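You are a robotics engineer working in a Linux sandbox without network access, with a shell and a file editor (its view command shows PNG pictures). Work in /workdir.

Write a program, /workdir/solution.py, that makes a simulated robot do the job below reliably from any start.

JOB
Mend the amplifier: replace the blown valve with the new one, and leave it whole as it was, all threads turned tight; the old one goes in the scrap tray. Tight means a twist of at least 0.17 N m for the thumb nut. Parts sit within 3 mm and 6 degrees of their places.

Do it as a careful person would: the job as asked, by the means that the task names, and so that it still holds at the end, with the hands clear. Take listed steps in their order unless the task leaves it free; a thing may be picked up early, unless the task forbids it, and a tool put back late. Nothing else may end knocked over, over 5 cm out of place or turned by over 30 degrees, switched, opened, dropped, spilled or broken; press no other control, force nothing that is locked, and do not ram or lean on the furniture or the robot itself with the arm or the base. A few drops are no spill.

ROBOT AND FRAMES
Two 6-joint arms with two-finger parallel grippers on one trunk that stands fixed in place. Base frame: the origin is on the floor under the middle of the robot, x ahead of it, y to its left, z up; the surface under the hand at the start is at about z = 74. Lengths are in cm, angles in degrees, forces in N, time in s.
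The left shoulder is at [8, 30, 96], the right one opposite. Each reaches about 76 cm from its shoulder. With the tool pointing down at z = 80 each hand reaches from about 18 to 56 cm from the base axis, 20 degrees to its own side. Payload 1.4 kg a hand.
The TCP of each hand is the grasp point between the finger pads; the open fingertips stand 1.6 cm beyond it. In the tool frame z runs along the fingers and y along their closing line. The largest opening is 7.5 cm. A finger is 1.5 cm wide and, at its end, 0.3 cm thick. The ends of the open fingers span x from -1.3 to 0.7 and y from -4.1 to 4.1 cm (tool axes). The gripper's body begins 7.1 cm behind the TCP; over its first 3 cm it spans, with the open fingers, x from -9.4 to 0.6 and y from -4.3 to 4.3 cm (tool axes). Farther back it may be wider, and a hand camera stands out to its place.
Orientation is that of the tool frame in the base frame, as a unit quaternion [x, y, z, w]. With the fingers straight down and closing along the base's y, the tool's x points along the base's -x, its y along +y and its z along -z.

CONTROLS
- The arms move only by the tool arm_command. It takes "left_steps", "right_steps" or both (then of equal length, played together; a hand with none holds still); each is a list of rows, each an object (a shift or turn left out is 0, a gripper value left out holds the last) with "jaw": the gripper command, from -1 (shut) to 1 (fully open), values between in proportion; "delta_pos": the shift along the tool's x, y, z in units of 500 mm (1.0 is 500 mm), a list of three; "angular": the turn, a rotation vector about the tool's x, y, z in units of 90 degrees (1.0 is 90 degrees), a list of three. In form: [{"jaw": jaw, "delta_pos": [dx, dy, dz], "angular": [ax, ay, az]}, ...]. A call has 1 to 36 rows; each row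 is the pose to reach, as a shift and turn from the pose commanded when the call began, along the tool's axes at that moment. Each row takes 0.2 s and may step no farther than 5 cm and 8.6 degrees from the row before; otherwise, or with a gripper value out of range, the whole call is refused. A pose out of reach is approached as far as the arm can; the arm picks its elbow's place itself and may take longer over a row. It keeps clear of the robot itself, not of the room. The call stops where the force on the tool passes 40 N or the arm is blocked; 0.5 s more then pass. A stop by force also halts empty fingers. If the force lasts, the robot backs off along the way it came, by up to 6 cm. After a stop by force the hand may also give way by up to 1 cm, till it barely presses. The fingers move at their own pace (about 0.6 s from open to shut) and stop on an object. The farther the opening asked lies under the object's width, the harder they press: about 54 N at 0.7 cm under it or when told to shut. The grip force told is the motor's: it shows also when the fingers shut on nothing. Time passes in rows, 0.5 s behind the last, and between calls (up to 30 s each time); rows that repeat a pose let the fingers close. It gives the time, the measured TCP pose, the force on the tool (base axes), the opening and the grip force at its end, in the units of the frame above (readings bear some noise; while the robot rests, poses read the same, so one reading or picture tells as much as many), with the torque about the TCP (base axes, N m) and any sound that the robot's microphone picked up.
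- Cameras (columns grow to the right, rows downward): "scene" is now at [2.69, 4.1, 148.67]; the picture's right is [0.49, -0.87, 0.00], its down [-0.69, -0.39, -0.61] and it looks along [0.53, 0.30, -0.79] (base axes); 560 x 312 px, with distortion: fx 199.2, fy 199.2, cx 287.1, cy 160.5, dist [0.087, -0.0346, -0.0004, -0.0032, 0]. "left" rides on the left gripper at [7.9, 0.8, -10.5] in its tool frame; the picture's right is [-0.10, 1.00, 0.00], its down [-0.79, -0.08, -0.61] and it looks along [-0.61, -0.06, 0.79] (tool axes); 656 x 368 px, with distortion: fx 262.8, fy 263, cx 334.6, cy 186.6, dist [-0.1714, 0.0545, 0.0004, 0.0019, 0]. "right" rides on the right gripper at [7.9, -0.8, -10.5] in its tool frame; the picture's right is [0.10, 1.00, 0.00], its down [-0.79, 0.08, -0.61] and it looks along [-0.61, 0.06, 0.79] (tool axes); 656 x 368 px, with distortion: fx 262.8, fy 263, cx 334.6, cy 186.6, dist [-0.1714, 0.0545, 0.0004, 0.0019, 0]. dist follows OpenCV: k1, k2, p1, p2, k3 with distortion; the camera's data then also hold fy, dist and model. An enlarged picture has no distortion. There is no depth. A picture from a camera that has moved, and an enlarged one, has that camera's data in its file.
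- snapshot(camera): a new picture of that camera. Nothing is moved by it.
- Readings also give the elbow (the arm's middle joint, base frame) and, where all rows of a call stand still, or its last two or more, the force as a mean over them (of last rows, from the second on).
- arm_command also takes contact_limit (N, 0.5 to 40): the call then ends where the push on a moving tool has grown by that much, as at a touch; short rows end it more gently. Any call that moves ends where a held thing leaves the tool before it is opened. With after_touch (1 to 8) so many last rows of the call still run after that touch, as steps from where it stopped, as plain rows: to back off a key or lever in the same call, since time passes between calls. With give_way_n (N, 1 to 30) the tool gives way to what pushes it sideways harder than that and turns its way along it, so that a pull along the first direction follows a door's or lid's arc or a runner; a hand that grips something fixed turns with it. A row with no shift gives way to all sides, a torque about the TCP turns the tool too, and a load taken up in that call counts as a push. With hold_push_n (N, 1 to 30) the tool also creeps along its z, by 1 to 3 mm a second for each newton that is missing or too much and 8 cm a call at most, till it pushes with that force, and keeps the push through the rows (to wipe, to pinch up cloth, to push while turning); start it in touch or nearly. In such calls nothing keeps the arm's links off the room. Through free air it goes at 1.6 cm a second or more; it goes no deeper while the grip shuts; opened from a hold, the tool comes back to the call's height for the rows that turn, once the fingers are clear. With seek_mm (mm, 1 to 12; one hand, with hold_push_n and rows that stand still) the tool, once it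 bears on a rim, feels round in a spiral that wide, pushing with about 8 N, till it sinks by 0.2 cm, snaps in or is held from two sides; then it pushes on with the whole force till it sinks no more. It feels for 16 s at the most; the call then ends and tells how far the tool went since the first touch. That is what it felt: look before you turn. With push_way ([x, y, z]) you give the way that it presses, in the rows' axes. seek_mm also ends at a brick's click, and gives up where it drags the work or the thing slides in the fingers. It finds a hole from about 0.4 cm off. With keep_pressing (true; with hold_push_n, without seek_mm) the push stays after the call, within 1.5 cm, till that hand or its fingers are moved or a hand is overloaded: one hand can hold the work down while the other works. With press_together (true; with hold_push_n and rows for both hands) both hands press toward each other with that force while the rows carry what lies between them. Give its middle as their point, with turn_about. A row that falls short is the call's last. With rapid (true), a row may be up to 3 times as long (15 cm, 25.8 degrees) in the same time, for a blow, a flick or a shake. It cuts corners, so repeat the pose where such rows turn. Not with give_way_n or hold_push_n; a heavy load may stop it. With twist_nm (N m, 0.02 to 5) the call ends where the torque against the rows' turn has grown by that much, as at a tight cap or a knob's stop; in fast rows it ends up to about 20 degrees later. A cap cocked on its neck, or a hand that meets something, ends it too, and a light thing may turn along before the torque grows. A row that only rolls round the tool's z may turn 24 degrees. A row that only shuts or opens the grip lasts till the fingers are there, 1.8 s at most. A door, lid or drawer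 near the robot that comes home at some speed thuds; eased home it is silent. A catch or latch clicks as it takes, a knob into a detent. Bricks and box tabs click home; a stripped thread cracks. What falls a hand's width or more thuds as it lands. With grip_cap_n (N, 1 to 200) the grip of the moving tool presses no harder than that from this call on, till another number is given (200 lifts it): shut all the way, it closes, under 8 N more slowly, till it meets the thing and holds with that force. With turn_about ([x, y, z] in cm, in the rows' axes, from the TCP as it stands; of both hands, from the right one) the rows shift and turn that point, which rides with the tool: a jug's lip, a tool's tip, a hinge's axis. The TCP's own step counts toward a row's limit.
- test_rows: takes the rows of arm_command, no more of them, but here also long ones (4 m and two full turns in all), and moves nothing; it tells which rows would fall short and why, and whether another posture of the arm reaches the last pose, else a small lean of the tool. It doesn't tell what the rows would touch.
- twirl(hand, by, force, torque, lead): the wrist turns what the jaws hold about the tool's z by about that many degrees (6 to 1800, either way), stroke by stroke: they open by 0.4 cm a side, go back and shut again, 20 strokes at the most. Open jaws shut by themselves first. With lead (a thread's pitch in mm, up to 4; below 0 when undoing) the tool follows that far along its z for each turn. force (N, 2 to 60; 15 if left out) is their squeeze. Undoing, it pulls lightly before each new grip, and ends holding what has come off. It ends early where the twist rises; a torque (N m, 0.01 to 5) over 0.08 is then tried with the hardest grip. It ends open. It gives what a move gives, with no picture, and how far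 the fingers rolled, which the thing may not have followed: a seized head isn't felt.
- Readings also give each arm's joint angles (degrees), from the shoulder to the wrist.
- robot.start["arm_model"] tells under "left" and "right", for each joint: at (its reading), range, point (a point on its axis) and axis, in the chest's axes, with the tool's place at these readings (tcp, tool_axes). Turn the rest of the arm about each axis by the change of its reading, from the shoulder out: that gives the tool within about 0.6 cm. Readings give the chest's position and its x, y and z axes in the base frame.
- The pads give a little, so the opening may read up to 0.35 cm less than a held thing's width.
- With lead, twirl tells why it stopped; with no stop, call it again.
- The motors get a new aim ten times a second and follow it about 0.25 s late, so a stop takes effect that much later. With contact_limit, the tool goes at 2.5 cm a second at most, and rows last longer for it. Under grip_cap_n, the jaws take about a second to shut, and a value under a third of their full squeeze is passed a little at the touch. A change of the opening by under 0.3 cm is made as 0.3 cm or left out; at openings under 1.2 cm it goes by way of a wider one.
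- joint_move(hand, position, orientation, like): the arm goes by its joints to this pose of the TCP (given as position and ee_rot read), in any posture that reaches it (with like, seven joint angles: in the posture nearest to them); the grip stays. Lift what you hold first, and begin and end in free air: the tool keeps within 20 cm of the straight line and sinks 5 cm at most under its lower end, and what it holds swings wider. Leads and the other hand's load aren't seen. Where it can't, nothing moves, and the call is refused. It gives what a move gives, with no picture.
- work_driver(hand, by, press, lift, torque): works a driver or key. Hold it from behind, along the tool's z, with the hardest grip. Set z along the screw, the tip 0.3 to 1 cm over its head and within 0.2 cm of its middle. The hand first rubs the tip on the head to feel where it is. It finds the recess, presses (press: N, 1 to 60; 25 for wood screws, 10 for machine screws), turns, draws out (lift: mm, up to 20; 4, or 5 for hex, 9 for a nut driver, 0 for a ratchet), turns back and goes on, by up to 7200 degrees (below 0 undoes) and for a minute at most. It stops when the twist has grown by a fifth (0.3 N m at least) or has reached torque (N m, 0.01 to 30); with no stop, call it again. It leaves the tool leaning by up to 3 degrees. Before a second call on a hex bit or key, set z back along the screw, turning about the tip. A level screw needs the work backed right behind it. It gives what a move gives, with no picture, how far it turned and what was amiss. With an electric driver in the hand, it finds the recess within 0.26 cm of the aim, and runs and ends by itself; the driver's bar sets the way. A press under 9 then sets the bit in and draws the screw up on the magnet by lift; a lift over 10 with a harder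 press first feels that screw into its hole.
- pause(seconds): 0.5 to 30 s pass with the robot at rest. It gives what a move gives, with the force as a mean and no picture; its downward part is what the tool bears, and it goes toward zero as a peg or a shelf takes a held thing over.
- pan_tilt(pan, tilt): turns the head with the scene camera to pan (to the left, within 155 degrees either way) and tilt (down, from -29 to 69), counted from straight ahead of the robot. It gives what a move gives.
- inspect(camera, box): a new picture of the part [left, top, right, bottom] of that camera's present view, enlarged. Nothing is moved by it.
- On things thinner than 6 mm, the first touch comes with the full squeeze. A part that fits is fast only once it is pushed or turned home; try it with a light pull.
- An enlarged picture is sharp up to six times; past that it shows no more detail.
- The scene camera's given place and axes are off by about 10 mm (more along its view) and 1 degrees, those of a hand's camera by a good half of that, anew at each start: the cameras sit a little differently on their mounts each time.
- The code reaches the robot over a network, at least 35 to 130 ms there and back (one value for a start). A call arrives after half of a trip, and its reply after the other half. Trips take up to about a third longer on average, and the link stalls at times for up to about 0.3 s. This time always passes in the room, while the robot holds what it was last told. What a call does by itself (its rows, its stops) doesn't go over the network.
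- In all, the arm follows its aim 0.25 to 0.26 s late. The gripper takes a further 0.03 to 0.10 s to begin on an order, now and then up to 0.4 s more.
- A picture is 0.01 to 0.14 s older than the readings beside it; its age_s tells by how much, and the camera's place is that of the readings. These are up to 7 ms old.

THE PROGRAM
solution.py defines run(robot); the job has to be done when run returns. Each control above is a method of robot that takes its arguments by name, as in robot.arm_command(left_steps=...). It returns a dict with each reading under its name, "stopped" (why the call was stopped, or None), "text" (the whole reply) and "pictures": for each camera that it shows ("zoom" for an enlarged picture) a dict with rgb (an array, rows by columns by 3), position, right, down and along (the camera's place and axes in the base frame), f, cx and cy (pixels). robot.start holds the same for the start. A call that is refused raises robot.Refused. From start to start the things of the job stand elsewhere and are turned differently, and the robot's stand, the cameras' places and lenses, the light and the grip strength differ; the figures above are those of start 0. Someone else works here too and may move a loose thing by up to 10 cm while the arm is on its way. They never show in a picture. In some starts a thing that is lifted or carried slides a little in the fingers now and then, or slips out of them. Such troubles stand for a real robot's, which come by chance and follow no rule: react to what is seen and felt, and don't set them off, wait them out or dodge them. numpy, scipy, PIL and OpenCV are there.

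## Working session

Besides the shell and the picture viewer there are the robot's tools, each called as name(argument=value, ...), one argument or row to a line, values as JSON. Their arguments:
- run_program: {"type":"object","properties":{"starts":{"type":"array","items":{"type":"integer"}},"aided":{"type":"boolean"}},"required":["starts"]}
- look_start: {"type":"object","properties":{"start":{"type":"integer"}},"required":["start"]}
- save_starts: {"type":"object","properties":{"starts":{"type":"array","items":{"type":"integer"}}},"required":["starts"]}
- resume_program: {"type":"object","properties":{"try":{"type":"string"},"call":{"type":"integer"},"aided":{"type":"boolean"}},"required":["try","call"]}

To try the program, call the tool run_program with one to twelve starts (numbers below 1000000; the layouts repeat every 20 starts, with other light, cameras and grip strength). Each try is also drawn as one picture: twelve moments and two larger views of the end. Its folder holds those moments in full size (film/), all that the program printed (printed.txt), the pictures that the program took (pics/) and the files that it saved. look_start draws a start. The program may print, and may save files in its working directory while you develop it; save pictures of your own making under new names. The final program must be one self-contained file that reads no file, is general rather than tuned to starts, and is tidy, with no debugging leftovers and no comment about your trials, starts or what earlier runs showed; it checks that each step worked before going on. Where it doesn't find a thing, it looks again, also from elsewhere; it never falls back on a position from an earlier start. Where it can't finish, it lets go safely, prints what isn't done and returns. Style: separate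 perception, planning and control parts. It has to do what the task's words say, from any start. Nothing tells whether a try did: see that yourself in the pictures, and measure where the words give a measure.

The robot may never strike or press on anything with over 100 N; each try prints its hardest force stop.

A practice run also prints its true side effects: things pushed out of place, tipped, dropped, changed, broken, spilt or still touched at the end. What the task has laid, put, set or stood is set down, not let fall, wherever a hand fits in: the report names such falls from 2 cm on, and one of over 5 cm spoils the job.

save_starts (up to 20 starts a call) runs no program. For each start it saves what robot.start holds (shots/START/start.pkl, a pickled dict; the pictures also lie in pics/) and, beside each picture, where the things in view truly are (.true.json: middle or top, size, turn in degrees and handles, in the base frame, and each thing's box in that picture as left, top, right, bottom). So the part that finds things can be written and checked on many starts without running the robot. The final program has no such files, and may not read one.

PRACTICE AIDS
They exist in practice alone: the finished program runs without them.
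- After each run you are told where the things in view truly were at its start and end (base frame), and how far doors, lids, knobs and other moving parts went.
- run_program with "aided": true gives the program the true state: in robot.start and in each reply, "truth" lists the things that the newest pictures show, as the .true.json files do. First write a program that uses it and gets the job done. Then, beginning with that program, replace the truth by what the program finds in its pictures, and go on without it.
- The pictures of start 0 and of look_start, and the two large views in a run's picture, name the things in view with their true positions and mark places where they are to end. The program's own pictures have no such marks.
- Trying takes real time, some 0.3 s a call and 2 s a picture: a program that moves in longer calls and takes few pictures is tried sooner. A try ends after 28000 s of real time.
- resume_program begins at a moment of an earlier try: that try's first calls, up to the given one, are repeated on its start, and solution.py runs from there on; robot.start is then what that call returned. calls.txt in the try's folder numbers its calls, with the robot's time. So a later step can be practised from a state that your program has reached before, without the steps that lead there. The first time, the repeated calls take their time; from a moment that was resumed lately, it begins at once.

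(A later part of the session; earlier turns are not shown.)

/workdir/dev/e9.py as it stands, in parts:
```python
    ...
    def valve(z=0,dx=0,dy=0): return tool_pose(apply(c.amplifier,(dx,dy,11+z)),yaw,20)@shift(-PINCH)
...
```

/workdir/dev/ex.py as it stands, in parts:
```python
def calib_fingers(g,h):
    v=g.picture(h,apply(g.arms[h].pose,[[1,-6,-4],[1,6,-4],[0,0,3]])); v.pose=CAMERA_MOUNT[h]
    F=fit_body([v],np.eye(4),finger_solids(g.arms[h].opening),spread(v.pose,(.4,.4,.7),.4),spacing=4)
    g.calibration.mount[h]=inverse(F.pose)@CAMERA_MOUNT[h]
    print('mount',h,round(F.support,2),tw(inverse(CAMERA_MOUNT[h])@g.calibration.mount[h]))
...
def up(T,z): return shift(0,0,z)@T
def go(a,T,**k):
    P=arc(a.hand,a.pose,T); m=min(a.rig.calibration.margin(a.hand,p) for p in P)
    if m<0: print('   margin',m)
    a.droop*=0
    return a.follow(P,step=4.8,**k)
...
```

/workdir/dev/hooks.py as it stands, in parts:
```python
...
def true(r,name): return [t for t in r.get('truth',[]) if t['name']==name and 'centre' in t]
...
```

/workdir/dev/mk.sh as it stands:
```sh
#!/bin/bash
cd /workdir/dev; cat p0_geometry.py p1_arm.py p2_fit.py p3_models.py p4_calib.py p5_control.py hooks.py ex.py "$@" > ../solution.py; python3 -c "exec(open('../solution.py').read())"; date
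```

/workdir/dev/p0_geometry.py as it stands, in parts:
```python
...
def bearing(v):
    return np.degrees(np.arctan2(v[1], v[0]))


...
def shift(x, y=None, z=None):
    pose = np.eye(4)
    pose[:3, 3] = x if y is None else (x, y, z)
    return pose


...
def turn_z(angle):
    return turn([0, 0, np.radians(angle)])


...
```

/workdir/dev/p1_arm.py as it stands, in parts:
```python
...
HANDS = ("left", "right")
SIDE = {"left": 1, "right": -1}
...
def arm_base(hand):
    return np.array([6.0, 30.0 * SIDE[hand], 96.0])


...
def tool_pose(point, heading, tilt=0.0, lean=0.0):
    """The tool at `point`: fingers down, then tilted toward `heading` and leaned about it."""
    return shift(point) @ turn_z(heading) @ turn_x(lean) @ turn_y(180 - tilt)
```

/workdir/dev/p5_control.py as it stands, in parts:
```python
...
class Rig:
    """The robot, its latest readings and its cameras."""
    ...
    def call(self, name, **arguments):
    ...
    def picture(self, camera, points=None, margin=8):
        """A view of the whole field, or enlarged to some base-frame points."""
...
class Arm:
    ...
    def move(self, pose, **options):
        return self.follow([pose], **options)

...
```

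```bash
cd /workdir; python3 tab.py; cat dev/ld.py dev/dbg.py dev/rect.py mont.py; cat dev/e7.py dev/e8.py dev/e10.py; ls shots/0 shots/0/pics; nproc; free -m
```

```text
--- 0 [29.3, 52.6] [40.05, 30.19, 88.42] [39.93, -30.01, 88.44] [0.01, -0.02, 95.99] [  2.69   4.1  148.67] 199.2 262.8
    ('valve amplifier', (47.5, 13.7, 82.6)) [24.0, 15.6, 17.3] -83.0 0 [74.0, 91.3]
    ('guard cage', (43.8, 13.2, 85.7)) [17.0, 5.6, 12.6] -83.0 0 [79.4, 92.0]
    ('new valve', (65.1, 4.6, 75.5)) [3.2, 3.2, 8.0] -152.0 92 [73.5, 77.5]
    ('valve shield', (43.7, 13.2, 83.8)) [4.1, 4.1, 8.8] -83.0 0 [79.4, 88.2]
    ('thumb nut', (43.0, 20.0, 90.6)) [2.5, 2.4, 1.3] -83.0 0 [90.0, 91.3]
    ('thumb nut', (44.5, 6.5, 90.6)) [2.5, 2.4, 1.3] -83.0 0 [90.0, 91.3]
    ('scrap tray', (50.8, -8.6, 75.5)) [13.0, 10.0, 3.0] 104.0 0 [74.0, 77.0]
    others ['black jack socket', 'circuit board', 'parts rest', 'pedal battery', 'transistor', 'white jack socket', 'yellow potentiometer']
--- 1 [1.0, 53.4] [39.27, 30.01, 88.79] [40.0, -30.22, 88.32] [0.01, 0.0, 96.0] [  3.68   0.15 148.56] 214.7 262.8
    ('valve amplifier', (44.7, 15.1, 82.6)) [24.0, 15.6, 17.3] -63.0 0 [74.0, 91.3]
    ('guard cage', (41.3, 13.3, 85.7)) [17.0, 5.6, 12.6] -63.0 0 [79.4, 92.0]
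    ('new valve', (80.1, -17.9, 75.6)) [3.2, 3.2, 8.0] -71.0 92 [73.8, 77.3]
    ('valve shield', (41.3, 13.3, 83.8)) [4.1, 4.1, 8.8] -63.0 0 [79.4, 88.2]
    ('thumb nut', (38.2, 19.4, 90.6)) [2.5, 2.4, 1.3] -63.0 0 [90.0, 91.3]
    ('thumb nut', (44.4, 7.3, 90.6)) [2.5, 2.4, 1.3] -63.0 0 [90.0, 91.3]
    ('scrap tray', (63.5, -9.3, 75.5)) [13.0, 10.0, 3.0] 139.0 0 [74.0, 77.0]
    ('leaflet', (78.1, 28.1, 87.3)) [42.0, 19.3, 26.5] -52.0 0 [74.0, 100.5]
    others []
--- 2 [3.0, 48.4] [40.06, 30.07, 88.43] [39.93, -29.98, 88.46] [-0.01, -0.01, 95.99] [  4.23   0.47 149.29] 218.1 262.8
    ('valve amplifier', (50.6, 18.9, 82.6)) [24.0, 15.6, 17.3] -100.0 0 [74.0, 91.3]
    ('guard cage', (46.8, 19.6, 85.7)) [17.0, 5.6, 12.6] -100.0 0 [79.4, 92.0]
    ('new valve', (63.1, -8.2, 75.5)) [3.2, 3.2, 8.0] -149.0 92 [73.5, 77.5]
    ('valve shield', (46.8, 19.6, 83.8)) [4.1, 4.1, 8.8] -100.0 0 [79.4, 88.2]
    ('thumb nut', (48.0, 26.3, 90.6)) [2.5, 2.4, 1.3] -100.0 0 [90.0, 91.3]
    ('thumb nut', (45.6, 12.9, 90.6)) [2.5, 2.4, 1.3] -100.0 0 [90.0, 91.3]
    ('scrap tray', (42.7, -10.8, 75.5)) [13.0, 10.0, 3.0] -90.0 0 [74.0, 77.0]
    others ['black jack socket', 'blue potentiometer', 'circuit board', 'pedal battery', 'transistor', 'white jack socket', 'yellow potentiometer']
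--- 3 [9.5, 64.9] [39.24, 30.12, 89.1] [39.87, -30.22, 88.33] [-0.01, -0.01, 96.0] [  2.03   1.11 147.05] 225.5 262.8
    ('valve amplifier', (41.4, 11.6, 82.6)) [24.0, 15.6, 17.3] -74.0 0 [74.0, 91.3]
    ('guard cage', (37.7, 10.6, 85.7)) [17.0, 5.6, 12.6] -74.0 0 [79.4, 92.0]
    ('new valve', (64.3, -11.8, 75.5)) [3.2, 3.2, 8.0] 54.0 92 [73.5, 77.5]
    ('valve shield', (37.7, 10.6, 83.8)) [4.1, 4.1, 8.8] -74.0 0 [79.4, 88.2]
    ('thumb nut', (35.9, 17.1, 90.6)) [2.5, 2.4, 1.3] -74.0 0 [90.0, 91.3]
    ('thumb nut', (39.6, 4.0, 90.6)) [2.5, 2.4, 1.3] -74.0 0 [90.0, 91.3]
    ('scrap tray', (37.7, -15.8, 75.5)) [13.0, 10.0, 3.0] -90.0 0 [74.0, 77.0]
    ('valve stand', (51.7, -15.2, 74.9)) [10.4, 5.0, 1.8] -90.0 0 [74.0, 75.8]
    others ['black jack socket', 'blue potentiometer', 'circuit board', 'red potentiometer', 'transistor', 'white jack socket', 'yellow potentiometer']
--- 4 [-13.4, 54.4] [40.17, 30.0, 88.36] [39.22, -30.24, 88.42] [0.01, -0.01, 96.0] [  3.33  -1.89 148.41] 212.3 262.8
    ('valve amplifier', (47.0, -12.7, 82.6)) [24.0, 15.6, 17.3] -173.0 0 [74.0, 91.3]
    ('guard cage', (46.6, -9.0, 85.7)) [17.0, 5.6, 12.6] -173.0 0 [79.4, 92.0]
    ('new valve', (42.4, -36.1, 75.6)) [3.2, 3.2, 8.0] -168.0 92 [73.8, 77.3]
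    ('valve shield', (46.6, -9.0, 83.8)) [4.1, 4.1, 8.8] -173.0 0 [79.4, 88.2]
    ('thumb nut', (53.4, -8.2, 90.6)) [2.5, 2.4, 1.3] -173.0 0 [90.0, 91.3]
    ('thumb nut', (39.8, -9.7, 90.6)) [2.5, 2.4, 1.3] -173.0 0 [90.0, 91.3]
    ('valve stand', (32.9, -40.2, 74.9)) [10.4, 5.0, 1.8] -135.0 0 [74.0, 75.8]
    ('scrap tray', (22.6, -30.8, 75.5)) [13.0, 10.0, 3.0] -135.0 0 [74.0, 77.0]
    ('leaflet', (67.1, -39.8, 87.3)) [42.0, 19.3, 26.5] -142.0 0 [74.0, 100.5]
    others ['black jack socket', 'blue potentiometer', 'red potentiometer', 'white jack socket']
--- 5 [13.7, 58.3] [39.98, 29.97, 88.35] [39.76, -29.86, 88.4] [0.01, -0.01, 96.0] [  2.84   1.81 147.87] 200.9 262.8
    ('valve amplifier', (47.5, 12.4, 82.6)) [24.0, 15.6, 17.3] -94.0 0 [74.0, 91.3]
    ('guard cage', (43.7, 12.7, 85.7)) [17.0, 5.6, 12.6] -94.0 0 [79.4, 92.0]
    ('new valve', (70.9, 3.0, 75.5)) [3.2, 3.2, 8.0] 70.0 92 [73.5, 77.5]
    ('valve shield', (43.7, 12.7, 83.8)) [4.1, 4.1, 8.8] -94.0 0 [79.4, 88.2]
    ('thumb nut', (44.2, 19.5, 90.6)) [2.5, 2.4, 1.3] -94.0 0 [90.0, 91.3]
    ('thumb nut', (43.2, 5.9, 90.6)) [2.5, 2.4, 1.3] -94.0 0 [90.0, 91.3]
    ('scrap tray', (64.1, -13.5, 75.5)) [13.0, 10.0, 3.0] -56.0 0 [74.0, 77.0]
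    ('leaflet', (74.5, 28.3, 87.3)) [42.0, 19.3, 26.5] -57.0 0 [74.0, 100.5]
    ('valve stand', (72.1, -6.0, 74.9)) [10.4, 5.0, 1.8] -45.0 0 [74.0, 75.8]
    others ['transistor']
--- 6 [1.7, 60.5] [30.02, 29.99, 89.17] [39.94, -30.22, 88.32] [0.02, -0.01, 96.01] [  2.75   0.21 147.59] 224.3 262.8
    ('valve amplifier', (46.1, 17.4, 82.6)) [24.0, 15.6, 17.3] -100.0 0 [74.0, 91.3]
    ('guard cage', (42.4, 18.0, 85.7)) [17.0, 5.6, 12.6] -100.0 0 [79.4, 92.0]
    ('new valve', (50.1, -14.4, 75.5)) [3.2, 3.2, 8.0] 80.0 92 [73.5, 77.5]
    ('valve shield', (42.4, 18.0, 83.8)) [4.1, 4.1, 8.8] -100.0 0 [79.4, 88.2]
    ('thumb nut', (43.5, 24.7, 90.6)) [2.5, 2.4, 1.3] -100.0 0 [90.0, 91.3]
    ('thumb nut', (41.2, 11.3, 90.6)) [2.5, 2.4, 1.3] -100.0 0 [90.0, 91.3]
    ('valve stand', (56.9, -15.2, 74.9)) [10.4, 5.0, 1.8] -90.0 0 [74.0, 75.8]
    others ['blue potentiometer', 'circuit board', 'parts rest', 'pedal battery', 'transistor', 'white jack socket', 'yellow potentiometer']
--- 7 [-16.0, 56.9] [39.19, 29.96, 88.75] [39.88, -29.84, 88.46] [-0.01, -0.01, 96.0] [  2.93  -2.16 148.06] 250.3 262.8
    ('valve amplifier', (52.9, 12.4, 82.6)) [24.0, 15.6, 17.3] -82.0 0 [74.0, 91.3]
    ('guard cage', (49.1, 11.9, 85.7)) [17.0, 5.6, 12.6] -82.0 0 [79.4, 92.0]
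    ('new valve', (61.8, -6.6, 75.6)) [3.2, 3.2, 8.0] 150.0 92 [73.8, 77.3]
    ('valve shield', (49.1, 11.9, 83.8)) [4.1, 4.1, 8.8] -82.0 0 [79.4, 88.2]
    ('thumb nut', (48.2, 18.7, 90.6)) [2.5, 2.4, 1.3] -82.0 0 [90.0, 91.3]
    ('thumb nut', (50.0, 5.2, 90.6)) [2.5, 2.4, 1.3] -82.0 0 [90.0, 91.3]
    ('scrap tray', (42.2, -19.9, 75.5)) [13.0, 10.0, 3.0] 108.0 0 [74.0, 77.0]
    ('valve stand', (56.7, -25.2, 74.9)) [10.4, 5.0, 1.8] -90.0 0 [74.0, 75.8]
    others ['black jack socket', 'blue potentiometer', 'red potentiometer', 'transistor', 'white jack socket', 'yellow potentiometer']
--- 8 [33.5, 55.0] [30.66, 29.89, 88.37] [39.3, -29.88, 88.37] [-0.01, -0.0, 96.0] [  2.13   4.45 148.33] 240.6 262.8
    ('valve amplifier', (48.5, 28.4, 82.6)) [24.0, 15.6, 17.3] -79.0 0 [74.0, 91.3]
    ('guard cage', (44.8, 27.7, 85.7)) [17.0, 5.6, 12.6] -79.0 0 [79.4, 92.0]
    ('new valve', (62.8, 9.4, 75.6)) [3.2, 3.2, 8.0] -177.0 92 [73.8, 77.3]
    ('valve shield', (44.8, 27.7, 83.8)) [4.1, 4.1, 8.8] -79.0 0 [79.4, 88.2]
    ('thumb nut', (46.0, 21.0, 90.6)) [2.5, 2.4, 1.3] -79.0 0 [90.0, 91.3]
    others ['black jack socket', 'blue potentiometer', 'circuit board', 'parts rest', 'pedal battery', 'red potentiometer', 'transistor', 'white jack socket', 'yellow potentiometer']
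--- 9 [-1.9, 53.6] [39.91, 29.97, 88.4] [39.84, -30.03, 88.39] [-0.0, -0.01, 96.0] [  3.64  -0.27 148.52] 235.5 262.8
    ('valve amplifier', (47.7, 10.3, 82.6)) [24.0, 15.6, 17.3] -74.0 0 [74.0, 91.3]
    ('guard cage', (44.0, 9.2, 85.7)) [17.0, 5.6, 12.6] -74.0 0 [79.4, 92.0]
    ('new valve', (69.3, 15.0, 75.5)) [3.2, 3.2, 8.0] -141.0 92 [73.5, 77.5]
    ('valve shield', (44.0, 9.2, 83.8)) [4.1, 4.1, 8.8] -74.0 0 [79.4, 88.2]
    ('thumb nut', (42.1, 15.7, 90.6)) [2.5, 2.4, 1.3] -74.0 0 [90.0, 91.3]
    ('thumb nut', (45.9, 2.7, 90.6)) [2.5, 2.4, 1.3] -74.0 0 [90.0, 91.3]
    ('scrap tray', (62.6, -9.3, 75.5)) [13.0, 10.0, 3.0] -45.0 0 [74.0, 77.0]
    ('leaflet', (73.8, 31.5, 87.3)) [42.0, 19.3, 26.5] -43.0 0 [74.0, 100.5]
    others ['transistor']
--- 10 [-23.1, 56.6] [39.91, 30.03, 88.46] [30.77, -29.88, 88.4] [-0.0, -0.0, 96.0] [  2.64  -3.09 148.1 ] 237.1 262.8
    ('valve amplifier', (47.3, -28.7, 82.6)) [24.0, 15.6, 17.3] -149.0 0 [74.0, 91.3]
    ('guard cage', (45.3, -25.4, 85.7)) [17.0, 5.6, 12.6] -149.0 0 [79.4, 92.0]
    ('new valve', (56.4, -40.9, 75.5)) [3.2, 3.2, 8.0] -44.0 92 [73.5, 77.5]
    ('valve shield', (45.3, -25.4, 83.8)) [4.1, 4.1, 8.8] -149.0 0 [79.4, 88.2]
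    ('thumb nut', (51.1, -21.9, 90.6)) [2.5, 2.4, 1.3] -149.0 0 [90.0, 91.3]
    ('thumb nut', (39.5, -29.0, 90.6)) [2.5, 2.4, 1.3] -149.0 0 [90.0, 91.3]
    ('scrap tray', (26.1, -48.4, 75.5)) [13.0, 10.0, 3.0] -135.0 0 [74.0, 77.0]
    ('valve stand', (36.4, -57.9, 74.9)) [10.4, 5.0, 1.8] -135.0 0 [74.0, 75.8]
    others []
--- 11 [6.6, 63.5] [39.92, 30.23, 88.39] [39.89, -30.22, 88.33] [-0.01, 0.0, 96.02] [  2.28   0.79 147.21] 207.5 262.8
    ('valve amplifier', (44.9, 8.7, 82.6)) [24.0, 15.6, 17.3] -73.0 0 [74.0, 91.3]
    ('guard cage', (41.3, 7.6, 85.7)) [17.0, 5.6, 12.6] -73.0 0 [79.4, 92.0]
    ('new valve', (63.6, 16.9, 75.5)) [3.2, 3.2, 8.0] 119.0 92 [73.5, 77.5]
    ('valve shield', (41.3, 7.6, 83.8)) [4.1, 4.1, 8.8] -73.0 0 [79.4, 88.2]
    ('thumb nut', (39.3, 14.1, 90.6)) [2.5, 2.4, 1.3] -73.0 0 [90.0, 91.3]
    ('thumb nut', (43.3, 1.1, 90.6)) [2.5, 2.4, 1.3] -73.0 0 [90.0, 91.3]
    ('scrap tray', (62.6, -9.3, 75.5)) [13.0, 10.0, 3.0] -45.0 0 [74.0, 77.0]
    ('leaflet', (77.7, 32.1, 87.3)) [42.0, 19.3, 26.5] -50.0 0 [74.0, 100.5]
    others ['transistor']
--- 12 [6.3, 53.8] [39.83, 30.12, 88.48] [39.83, -29.99, 88.45] [-0.01, 0.01, 96.02] [  3.58   0.9  148.5 ] 239.4 262.8
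    ('valve amplifier', (47.6, 15.2, 82.6)) [24.0, 15.6, 17.3] -69.0 0 [74.0, 91.3]
    ('guard cage', (44.0, 13.9, 85.7)) [17.0, 5.6, 12.6] -69.0 0 [79.4, 92.0]
    ('new valve', (64.6, -3.5, 75.5)) [3.2, 3.2, 8.0] -141.0 92 [73.5, 77.5]
    ('valve shield', (44.0, 13.9, 83.8)) [4.1, 4.1, 8.8] -69.0 0 [79.4, 88.2]
    ('thumb nut', (41.6, 20.2, 90.6)) [2.5, 2.4, 1.3] -69.0 0 [90.0, 91.3]
    ('thumb nut', (46.4, 7.5, 90.6)) [2.5, 2.4, 1.3] -69.0 0 [90.0, 91.3]
    ('scrap tray', (69.7, -16.3, 75.5)) [13.0, 10.0, 3.0] -45.0 0 [74.0, 77.0]
    ('leaflet', (76.6, 29.9, 87.3)) [42.0, 19.3, 26.5] -35.0 0 [74.0, 100.5]
    others []
--- 13 [15.8, 54.4] [30.1, 29.88, 88.91] [39.87, -29.84, 88.37] [0.01, -0.01, 96.01] [  3.25   2.22 148.42] 231.6 262.8
    ('valve amplifier', (46.6, 26.5, 82.6)) [24.0, 15.6, 17.3] -71.0 0 [74.0, 91.3]
    ('guard cage', (43.0, 25.2, 85.7)) [17.0, 5.6, 12.6] -71.0 0 [79.4, 92.0]
    ('new valve', (44.4, 5.4, 75.5)) [3.2, 3.2, 8.0] -139.0 92 [73.5, 77.5]
    ('valve shield', (43.0, 25.2, 83.8)) [4.1, 4.1, 8.8] -71.0 0 [79.4, 88.2]
    ('thumb nut', (40.8, 31.7, 90.6)) [2.5, 2.4, 1.3] -71.0 0 [90.0, 91.3]
    ('thumb nut', (45.2, 18.8, 90.6)) [2.5, 2.4, 1.3] -71.0 0 [90.0, 91.3]
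    others ['black jack socket', 'blue potentiometer', 'circuit board', 'parts rest', 'pedal battery', 'transistor', 'white jack socket', 'yellow potentiometer']
--- 14 [8.1, 58.8] [40.3, 29.8, 88.22] [40.02, -30.27, 88.33] [0.01, -0.0, 96.0] [  2.9    1.06 147.8 ] 217.7 262.8
    ('valve amplifier', (49.1, 7.7, 82.6)) [24.0, 15.6, 17.3] -109.0 0 [74.0, 91.3]
    ('guard cage', (45.5, 9.0, 85.7)) [17.0, 5.6, 12.6] -109.0 0 [79.4, 92.0]
    ('new valve', (65.2, 1.6, 75.6)) [3.2, 3.2, 8.0] -99.0 92 [73.8, 77.3]
    ('valve shield', (45.5, 9.0, 83.8)) [4.1, 4.1, 8.8] -109.0 0 [79.4, 88.2]
    ('thumb nut', (47.8, 15.4, 90.6)) [2.5, 2.4, 1.3] -109.0 0 [90.0, 91.3]
    ('thumb nut', (43.3, 2.6, 90.6)) [2.5, 2.4, 1.3] -109.0 0 [90.0, 91.3]
    ('scrap tray', (52.7, -15.8, 75.5)) [13.0, 10.0, 3.0] -90.0 0 [74.0, 77.0]
    ('valve stand', (66.7, -15.2, 74.9)) [10.4, 5.0, 1.8] -90.0 0 [74.0, 75.8]
    others ['black jack socket', 'circuit board', 'parts rest', 'pedal base', 'pedal battery', 'transistor', 'white jack socket']
--- 15 [-22.2, 57.8] [39.8, 30.05, 88.41] [30.82, -29.95, 88.39] [0.0, 0.0, 95.99] [  2.54  -2.91 147.94] 243.0 262.8
    ('valve amplifier', (51.2, -24.5, 82.6)) [24.0, 15.6, 17.3] -138.0 0 [74.0, 91.3]
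    ('guard cage', (48.7, -21.7, 85.7)) [17.0, 5.6, 12.6] -138.0 0 [79.4, 92.0]
    ('new valve', (32.3, -45.1, 75.5)) [3.2, 3.2, 8.0] 144.0 92 [73.2, 77.9]
    ('valve shield', (48.7, -21.7, 83.8)) [4.1, 4.1, 8.8] -138.0 0 [79.4, 88.2]
    ('thumb nut', (53.8, -17.1, 90.6)) [2.5, 2.4, 1.3] -138.0 0 [90.0, 91.3]
    ('thumb nut', (43.6, -26.2, 90.6)) [2.5, 2.4, 1.3] -138.0 0 [90.0, 91.3]
    ('scrap tray', (22.6, -44.9, 75.5)) [13.0, 10.0, 3.0] -135.0 0 [74.0, 77.0]
    ('valve stand', (41.7, -44.1, 74.9)) [10.4, 5.0, 1.8] -120.0 0 [74.0, 75.8]
    others ['white jack socket']
--- 16 [35.0, 56.5] [18.63, 62.68, 88.55] [39.93, -30.24, 88.35] [-0.02, 0.02, 96.01] [  1.87   4.53 148.12] 237.6 262.8
    ('valve amplifier', (46.9, 31.2, 82.6)) [24.0, 15.6, 17.3] -71.0 0 [74.0, 91.3]
    ('guard cage', (43.3, 30.0, 85.7)) [17.0, 5.6, 12.6] -71.0 0 [79.4, 92.0]
    ('new valve', (56.3, 12.0, 75.5)) [3.2, 3.2, 8.0] 111.0 92 [73.5, 77.5]
    ('valve shield', (43.3, 30.0, 83.8)) [4.1, 4.1, 8.8] -71.0 0 [79.4, 88.2]
    ('thumb nut', (41.1, 36.4, 90.6)) [2.5, 2.4, 1.3] -71.0 0 [90.0, 91.3]
    ('thumb nut', (45.4, 23.5, 90.6)) [2.5, 2.4, 1.3] -71.0 0 [90.0, 91.3]
    others ['blue potentiometer', 'circuit board', 'keeper bar', 'parts rest', 'pedal battery', 'transistor', 'white jack socket', 'yellow potentiometer']
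--- 17 [1.2, 57.7] [30.84, 29.82, 88.43] [39.71, -29.75, 88.33] [0.01, 0.01, 96.01] [  3.13   0.17 147.96] 215.8 262.8
    ('valve amplifier', (48.8, 21.2, 82.6)) [24.0, 15.6, 17.3] -52.0 0 [74.0, 91.3]
    ('guard cage', (45.8, 18.8, 85.7)) [17.0, 5.6, 12.6] -52.0 0 [79.4, 92.0]
    ('new valve', (40.3, 7.8, 75.5)) [3.2, 3.2, 8.0] -102.0 92 [73.5, 77.5]
    ('valve shield', (45.8, 18.8, 83.8)) [4.1, 4.1, 8.8] -52.0 0 [79.4, 88.2]
    ('thumb nut', (41.6, 24.1, 90.6)) [2.5, 2.4, 1.3] -52.0 0 [90.0, 91.3]
    ('thumb nut', (50.0, 13.5, 90.6)) [2.5, 2.4, 1.3] -52.0 0 [90.0, 91.3]
    ('scrap tray', (62.2, -6.4, 75.5)) [13.0, 10.0, 3.0] 146.0 0 [74.0, 77.0]
    ('leaflet', (73.4, 33.1, 87.3)) [42.0, 19.3, 26.5] -60.0 0 [74.0, 100.5]
    others ['transistor']
--- 18 [25.7, 58.8] [39.95, 29.78, 88.38] [39.76, -29.8, 88.32] [-0.02, -0.02, 96.0] [  3.     3.68 146.4 ] 247.6 262.8
    ('valve amplifier', (48.3, 14.2, 82.6)) [24.0, 15.6, 17.3] -68.0 0 [74.0, 91.3]
    ('guard cage', (44.8, 12.8, 85.7)) [17.0, 5.6, 12.6] -68.0 0 [79.4, 92.0]
    ('new valve', (67.4, 2.4, 75.5)) [3.2, 3.2, 8.0] 148.0 92 [73.5, 77.5]
    ('valve shield', (44.8, 12.8, 83.8)) [4.1, 4.1, 8.8] -68.0 0 [79.4, 88.2]
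    ('thumb nut', (42.3, 19.1, 90.6)) [2.5, 2.4, 1.3] -68.0 0 [90.0, 91.3]
    ('thumb nut', (47.3, 6.5, 90.6)) [2.5, 2.4, 1.3] -68.0 0 [90.0, 91.3]
    ('scrap tray', (49.4, -12.3, 75.5)) [13.0, 10.0, 3.0] -23.0 0 [74.0, 77.0]
    ('valve stand', (61.7, -15.2, 74.9)) [10.4, 5.0, 1.8] -90.0 0 [74.0, 75.8]
    others ['blue potentiometer', 'circuit board', 'parts rest', 'pedal battery', 'transistor', 'yellow potentiometer']
--- 19 [19.9, 55.7] [39.78, 29.97, 88.57] [39.83, -30.33, 88.35] [0.0, 0.0, 95.99] [  2.9    2.73 148.22] 246.3 262.8
    ('valve amplifier', (46.9, 10.2, 82.6)) [24.0, 15.6, 17.3] -85.0 0 [74.0, 91.3]
    ('guard cage', (43.1, 9.9, 85.7)) [17.0, 5.6, 12.6] -85.0 0 [79.4, 92.0]
    ('new valve', (72.8, -22.0, 75.6)) [3.2, 3.2, 8.0] -169.0 92 [73.8, 77.3]
    ('valve shield', (43.1, 9.9, 83.8)) [4.1, 4.1, 8.8] -85.0 0 [79.4, 88.2]
    ('thumb nut', (42.5, 16.7, 90.6)) [2.5, 2.4, 1.3] -85.0 0 [90.0, 91.3]
    ('thumb nut', (43.7, 3.1, 90.6)) [2.5, 2.4, 1.3] -85.0 0 [90.0, 91.3]
    ('scrap tray', (61.2, -14.5, 75.5)) [13.0, 10.0, 3.0] 153.0 0 [74.0, 77.0]
    ('leaflet', (74.7, 27.0, 87.3)) [42.0, 19.3, 26.5] -56.0 0 [74.0, 100.5]
    ('valve stand', (79.1, -13.1, 74.9)) [10.4, 5.0, 1.8] -45.0 0 [74.0, 75.8]
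    others []
import sys
for f in ('p0_geometry','p1_arm','p2_fit','p3_models','dbg'): exec(open('/workdir/dev/%s.py'%f).read())
def load(run):
    return pickle.load(open(glob.glob('/workdir/runs/%s*/log.pkl'%run)[0],'rb'))
def mkview(v):
    w=View(dict(rgb=v['rgb'],f=v['f'],cx=v['centre'][0]+.5,cy=v['centre'][1]+.5,position=[0,0,0],along=[0,0,1],right=[1,0,0]),v['pose']); w.reported=v['reported']; w.camera=v['camera']; w.joints=v['joints']; w.n=v['n']; return w
def readpose(r,h): return shift(r[h+'_position'])@turn(Rotation.from_quat(r[h+'_ee_rot']).as_rotvec())
import pickle,glob,os,sys,time
np.set_printoptions(precision=2,suppress=True,linewidth=170)
def overlay(view,bodies,others=(),scale=2,gamma=0.6,spacing=4,crop=None,text=None,flip=False):
    im=(255*(np.clip(view.rgb,0,255)/255)**gamma).astype(np.uint8)[...,::-1]
    im=np.ascontiguousarray(cv2.resize(im,None,fx=scale,fy=scale,interpolation=cv2.INTER_CUBIC))
    for k,(p,s) in enumerate(bodies):
        e=Edges(view,p,s,list(others)+[b for j,b in enumerate(bodies) if j!=k],spacing)
        for q,sg in zip(e.pixels,e.signed):
            cv2.circle(im,tuple(np.rint(((q+.5)*scale-.5)*16).astype(int).tolist()),10,(0,255,0) if sg else (255,255,0),-1,cv2.LINE_AA,4)
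    if crop is not None: im=np.ascontiguousarray(im[int(crop[1]*scale):int(crop[3]*scale),int(crop[0]*scale):int(crop[2]*scale)])
    if flip: im=np.ascontiguousarray(im[::-1,::-1])
    if text: cv2.putText(im,text,(4,16),0,0.55,(0,255,255),1)
    return im
def sheet(ims,cols=2,out='/workdir/pics/a.png'):
    h=max(i.shape[0] for i in ims); w=max(i.shape[1] for i in ims); o=[]
    for i in ims:
        c=np.zeros((h,w,3),np.uint8); c[:i.shape[0],:i.shape[1]]=i; o.append(c)
    while len(o)%cols: o.append(o[0]*0)
    cv2.imwrite(out,np.vstack([np.hstack(o[i:i+cols]) for i in range(0,len(o),cols)]))
def tw(T):
    t=to_twist(T); return np.r_[t[:3],np.degrees(t[3:])]
def true(r,name): return [t for t in r.get('truth',[]) if t['name']==name and 'centre' in t]
def true_amp(r):
    c=true(r,'guard cage')[0]; a=true(r,'valve amplifier')[0]
    return shift(c['centre'][0],c['centre'][1],74)@turn_z(c['yaw'])
import sys; sys.path.insert(0,'/workdir/dev')
for f in ('p0_geometry','p1_arm','p2_fit','p3_models','dbg'): exec(open('/workdir/dev/%s.py'%f).read())
import json
ims=[]
for s in map(int,sys.argv[1:]):
    d=pickle.load(open('/workdir/shots/%d/start.pkl'%s,'rb')); p=d['pictures']['scene']
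    th=[t for f in glob.glob('/workdir/shots/%d/pics/*.true.json'%s) for t in json.load(open(f))['things']]
    xs,ys=np.meshgrid(np.arange(100,0,-.25),np.arange(65,-65,-.25),indexing='ij'); P=np.dstack([xs,ys,xs*0+74])
    L=apply(inverse(camera_pose(p)),P); K=np.array([[p['f'],0,p['cx']],[0,p.get('fy',p['f']),p['cy']],[0,0,1.]])
    fl=L[...,:2]/np.maximum(L[...,2:],1); r2=(fl**2).sum(-1,keepdims=True); k=p['dist']
    px=(fl*(1+k[0]*r2+k[1]*r2**2)*p['f']+[p['cx'],p['cy']]).astype(np.float32); px[r2[...,0]>3]=-5
    im=cv2.remap(np.ascontiguousarray(p['rgb'][...,::-1]),px[...,0],px[...,1],cv2.INTER_CUBIC); im=(255*(im/255)**.7).astype(np.uint8)
    Q=lambda x,y:(int((65-y)*4),int((100-x)*4))
    for h in HANDS: cv2.circle(im,Q(*arm_base(h)[:2]),4*50,(0,255,0),1)
    for t in th:
        if t['name'] in('new valve',) and 'centre' in t: cv2.circle(im,Q(*t['centre'][:2]),18,(0,0,255),1)
    cv2.putText(im,str(s),(5,20),0,.7,(0,255,255),2); ims.append(im)
sheet(ims,4)
import sys,cv2,numpy as np
def mont(files,out,cols=2,scale=1.0):
    ims=[cv2.imread(f) for f in files]
    h=max(i.shape[0] for i in ims); w=max(i.shape[1] for i in ims)
    o=[]
    for f,i in zip(files,ims):
        c=np.zeros((h,w,3),np.uint8); c[:i.shape[0],:i.shape[1]]=i
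        c=cv2.resize(c,None,fx=scale,fy=scale,interpolation=cv2.INTER_CUBIC if scale>1 else cv2.INTER_AREA)
        cv2.putText(c,f.split('/')[-1][:-4],(4,14),0,0.5,(0,255,255),1)
        o.append(c)
    while len(o)%cols: o.append(o[0]*0)
    cv2.imwrite(out,np.vstack([np.hstack(o[i:i+cols]) for i in range(0,len(o),cols)]))
if __name__=='__main__':
    mont(sys.argv[4:],sys.argv[1],int(sys.argv[2]),float(sys.argv[3]))
def experiment(robot):
    g,m=load_state(robot,STATE); h='left'; a=g.arms[h]; c=g.calibration; yaw=m['yaw']
    def handle(z=0): return tool_pose(apply(c.amplifier,(0,0,17.3+z)),yaw,30)@shift(-PINCH)
    go(a,handle(4),opening=6.3); look_amp(g,h,CAGED); a.move(handle(),step=1); look_amp(g,h,CAGED); a.settle(handle()); w=a.grip(0); print('grip',w,st(a)); g.picture(h)
    if w<4: return
    save_state(g,'f',yaw=yaw)
    for z in (1,2.5,13.5):
        a.move(handle(z),step=.5 if z<3 else 2); print(z,st(a),err(a,handle(z)),tr(g,'guard cage')); g.picture(h)
    g.picture('scene',apply(c.amplifier,[[-12,-4,0],[12,4,30]]))
    P=tool_pose((52,41,74+17.3-5.4),-20,30)@shift(-PINCH)
    go(a,up(P,19)); a.move(up(P,1.5)); print(st(a),err(a,up(P,1.5)),tr(g,'guard cage')); a.move(up(P,-.3),step=.4); print(st(a),err(a,P),tr(g,'guard cage'))
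    a.grip(7.5); a.move(up(P,12)); g.picture(h); print(tr(g,'guard cage'))
    S=CHASSIS+placed(SHIELD,shift(0,0,DECK))+placed(BAR,shift(0,0,14.2))
    for p,hd,t in (((-4,2,22),0,5),((0,3,22),0,30),((3,0,22),-80,10)):
        go(a,tool_pose(apply(c.amplifier,p),yaw+hd,t),opening=7.5); look_amp(g,h,S)
        g.picture(h,apply(c.amplifier,[[-8,-2,5],[8,2,17]]))
    save_state(g,'g',yaw=yaw)
    def bar(z=0): return nut_grip(apply(c.amplifier,(0,0,14.2+z)),yaw-90,15,0.1)
    go(a,bar(4),opening=3.5); a.move(bar(),step=1); look_amp(g,h,S); a.settle(bar()); w=a.grip(0,grip_cap_n=30); print('grip',w,st(a)); g.picture(h)
    if w<1.3: return
    for z in (1,4.5):
        a.move(bar(z),step=.5); print(z,st(a),err(a,bar(z)),tr(g,'keeper bar')); g.picture(h)
    P=nut_grip(np.array([36.3,13,74]),yaw-90,15,0.1)
    go(a,up(P,19)); a.move(up(P,1.5)); a.move(up(P,-.1),step=.4); print(st(a),err(a,P),tr(g,'keeper bar'))
    a.grip(4); a.move(up(P,6)); g.picture(h); a.move(up(P,20)); print(tr(g,'keeper bar'))
    S=CHASSIS+placed(SHIELD,shift(0,0,DECK))
    for p,hd,t in (((0,2,21),0,3),):
        go(a,tool_pose(apply(c.amplifier,p),yaw+hd,t),opening=7.5); look_amp(g,h,S)
        g.picture(h,apply(c.amplifier,[[-8,-2,5],[8,2,17]]))
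    def shield(z=0): return tool_pose(apply(c.amplifier,(0,0,12.7+z)),yaw,20)@shift(-PINCH)
    go(a,shield(4),opening=5.6); a.move(shield(),step=1); look_amp(g,h,S); a.settle(shield()); w=a.grip(0,grip_cap_n=30); print('grip',w,st(a)); g.picture(h)
    save_state(g,'h',yaw=yaw)
    if w<3: return
    for z in (1,5,13):
        a.move(shield(z),step=.5 if z<3 else 2); print(z,st(a),err(a,shield(z)),tr(g,'valve shield')); g.picture(h)
    P=tool_pose((44,32,74+12.7-5.4),0,20)@shift(-PINCH)
    go(a,up(P,19)); a.move(up(P,1.5)); a.move(up(P,-.2),step=.4); print(st(a),err(a,P),tr(g,'valve shield'))
    a.grip(6); a.move(up(P,8)); g.picture(h); a.move(up(P,16)); print(tr(g,'valve shield'))
    for p,hd,t in (((0,2,21),0,3),((0,2,20),0,35)):
        go(a,tool_pose(apply(c.amplifier,p),yaw+hd,t),opening=7.5); look_amp(g,h,CHASSIS)
        g.picture(h,apply(c.amplifier,[[-8,-2,5],[8,2,17]]))
    print([t for t in g.readings['truth'] if 'valve' in t['name'] or 'socket' in t['name']])
    save_state(g,'i',yaw=yaw)
def experiment(robot):
    g,m=load_state(robot,STATE); h='left'; a=g.arms[h]; c=g.calibration; yaw=m['yaw']; b=g.arms['right']
    V=lambda: [(t['centre'],t['yaw'],t['tilt'],t['foot_top_z']) for t in true(g.readings,'blown valve')]
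    def valve(z=0,hd=0): return tool_pose(apply(c.amplifier,(0,0,11+z)),yaw+hd,20)@shift(-PINCH)
    go(a,valve(5),opening=4.6); a.move(valve(),step=1); look_amp(g,h,CHASSIS); a.settle(valve()); w=a.grip(0,grip_cap_n=25); print('grip',w,st(a)); g.picture(h,apply(c.amplifier,[[-3,-3,5],[3,3,14]]))
    for z in (.5,1,1.5,2,2.5,3.5):
        a.move(valve(z),step=.5); print(z,st(a),err(a,valve(z)),V())
    g.picture(h,apply(c.amplifier,[[-3,-3,5],[3,3,17]])); g.picture(h,apply(c.amplifier,[[-2,-2,5],[2,2,10]]))
    a.move(valve(13),step=2); print(V()); g.picture(h,apply(c.amplifier,[[-2,-2,5],[2,2,7]]))
    save_state(g,'j',yaw=yaw)
    g.picture('scene',apply(c.amplifier,[[-2,-2,5],[2,2,7]]))
    b.move(up(b.pose,10)); calib_fingers(g,'right')
    T=tool_pose((40,8,108),-50,55); go(a,T); vp=a.pose@inverse(valve())@c.amplifier@shift(0,0,5.5)
    print(V(),vp[:3,3],vp[:3,2])
    tip=vp[:3,3]
    for hd,t,d in ((100,65,(-1,-6,1)),(60,75,(-4,-5,-1)),(110,45,(0,-6,4))):
        T=tool_pose(tip+d,hd,t); print('m',c.margin('right',T))
        if c.margin('right',T)>1: go(b,T); g.picture('right',apply(vp,[[-2,-2,-1],[2,2,3]]))
    go(b,tool_pose((35,-30,100),0,20))
    go(a,tool_pose((38,35,100),0,20))
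    for p,hd,t in (((1,-1,21),70,10),):
        T=tool_pose(apply(c.amplifier,p),hd,t); print('m',c.margin('right',T)); go(b,T); look_amp(g,'right',CHASSIS); g.picture('right',apply(c.amplifier,[[-2,-2,5],[2,2,7]]))
    go(b,tool_pose((35,-30,100),0,20))
    go(a,valve(13)); save_state(g,'k',yaw=yaw)
def experiment(robot):
    g,m=load_state(robot,STATE); h='left'; a=g.arms[h]; c=g.calibration; yaw=m['yaw']
    foot=apply(c.amplifier,(-STUD_X,0,16)); tilt=15; lo,hi=-120,90; z=.6; a.droop*=0
    N=lambda: [(t['foot_top_z'],t['yaw'],t['tilt']) for t in true(g.readings,'thumb nut') if t['centre'][2]>85]
    A=lambda z,x: a.aim_for(nut_grip(foot+[0,0,z],x,tilt))
    xs=np.linspace(67,lo,9); a.play([A(z-.2,x) for x in xs],rapid=True); print(st(a),dq(a),N()); z-=.05
    xs=np.linspace(hi,lo,10)
    def stroke(z,cap,n=9,slow=False):
        aims=[A(z,lo)]*2+[A(z,x) for x in xs[::-1][1:]]+[A(z,hi)]; op=[3.4]*len(aims)
        aims+=[A(z,hi)]*3+[A(z,x) for x in xs[1:n+1]]; op+=[0]*(len(aims)-len(op))
        a.play(aims,op,rapid=True,grip_cap_n=cap); print(cap,st(a),dq(a),N())
    for i in range(11):
        stroke(max(z,0),15); z-=.058
    save_state(g,'p',yaw=yaw)
    a.grip(3.4); a.follow([nut_grip(foot,x,tilt) for x in np.arange(lo,0,8)]); g.picture(h,foot+np.array([[-2,-2,0],[2,2,2]])); x=0
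    for cap in (10,15,20,30,40,54):
        a.grip(3.4); a.move(nut_grip(foot,0,tilt)); a.grip(0,grip_cap_n=cap); print('cap',cap,st(a),dq(a),N())
        for x in (-2,-4,-7,-12,-25):
            a.move(nut_grip(foot,x,tilt),rest=2); print('  ',x,st(a),dq(a),N())
shots/0:
pics
start.pkl

shots/0/pics:
000_left.json
000_left.png
000_left.true.json
000_right.json
000_right.png
000_right.true.json
000_scene.json
000_scene.png
000_scene.true.json
2
               total        used        free      shared  buff/cache   available
Mem:            3984         334        3646          13         222        3650
Swap:              0           0           0
```

View /workdir/start0/pics/000_scene.png

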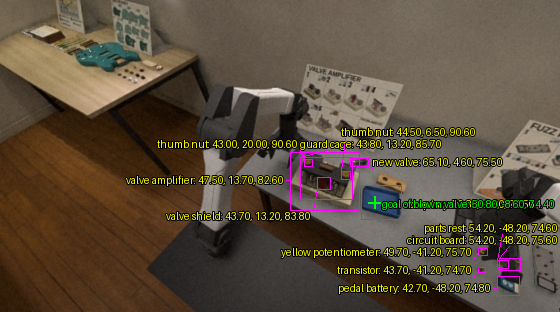

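```bash
cd /workdir/dev; cat > e11.py <<'EOF'
def experiment(robot):
    g=Rig(robot); c=g.calibration; t0=time.time()
    cage=true(robot.start,'guard cage')[0]; valve=true(robot.start,'new valve')[0]
    for h,a in g.arms.items():
        a.move(up(a.pose,12),step=4.5); calib_fingers(g,h)
        go(a,shift(arm_base(h))@turn_z(55*SIDE[h])@tool_pose((30,0,6),0,20))
    g.call('pan_tilt',pan=0.,tilt=57.); g.lenses['scene']=g.call('snapshot',camera='scene')['pictures']['scene']
    g.picture('scene')
    for xs in ((15,48),(46,88)):
        for ys in ((-66,-2),(-6,58)):
            v=g.picture('scene',np.array([[x,y,74] for x in xs for y in ys]),margin=0); print(v.size,v.f)
    g.picture('scene',np.array(valve['centre'])+np.array([[-3,-3,0],[3,3,0]]))
    g.picture('scene',np.array(cage['centre'])+np.array([[-8,-14,-12],[14,14,6]]))
    p=np.array(valve['centre']); h=min(HANDS,key=lambda h:np.linalg.norm((p-arm_base(h))[:2])); a=g.arms[h]
    d=p-arm_base(h); r=np.hypot(*d[:2])
    go(a,shift(arm_base(h))@turn_z(bearing(d))@tool_pose((np.clip(r-14,25,52),0,2),0,15))
    g.picture(h,p+np.array([[-8,-8,0],[8,8,0]]))
    print('time',time.time()-t0,g.readings['time_s'])
EOF
./mk.sh e11.py
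```

```text
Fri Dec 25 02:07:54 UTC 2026
```

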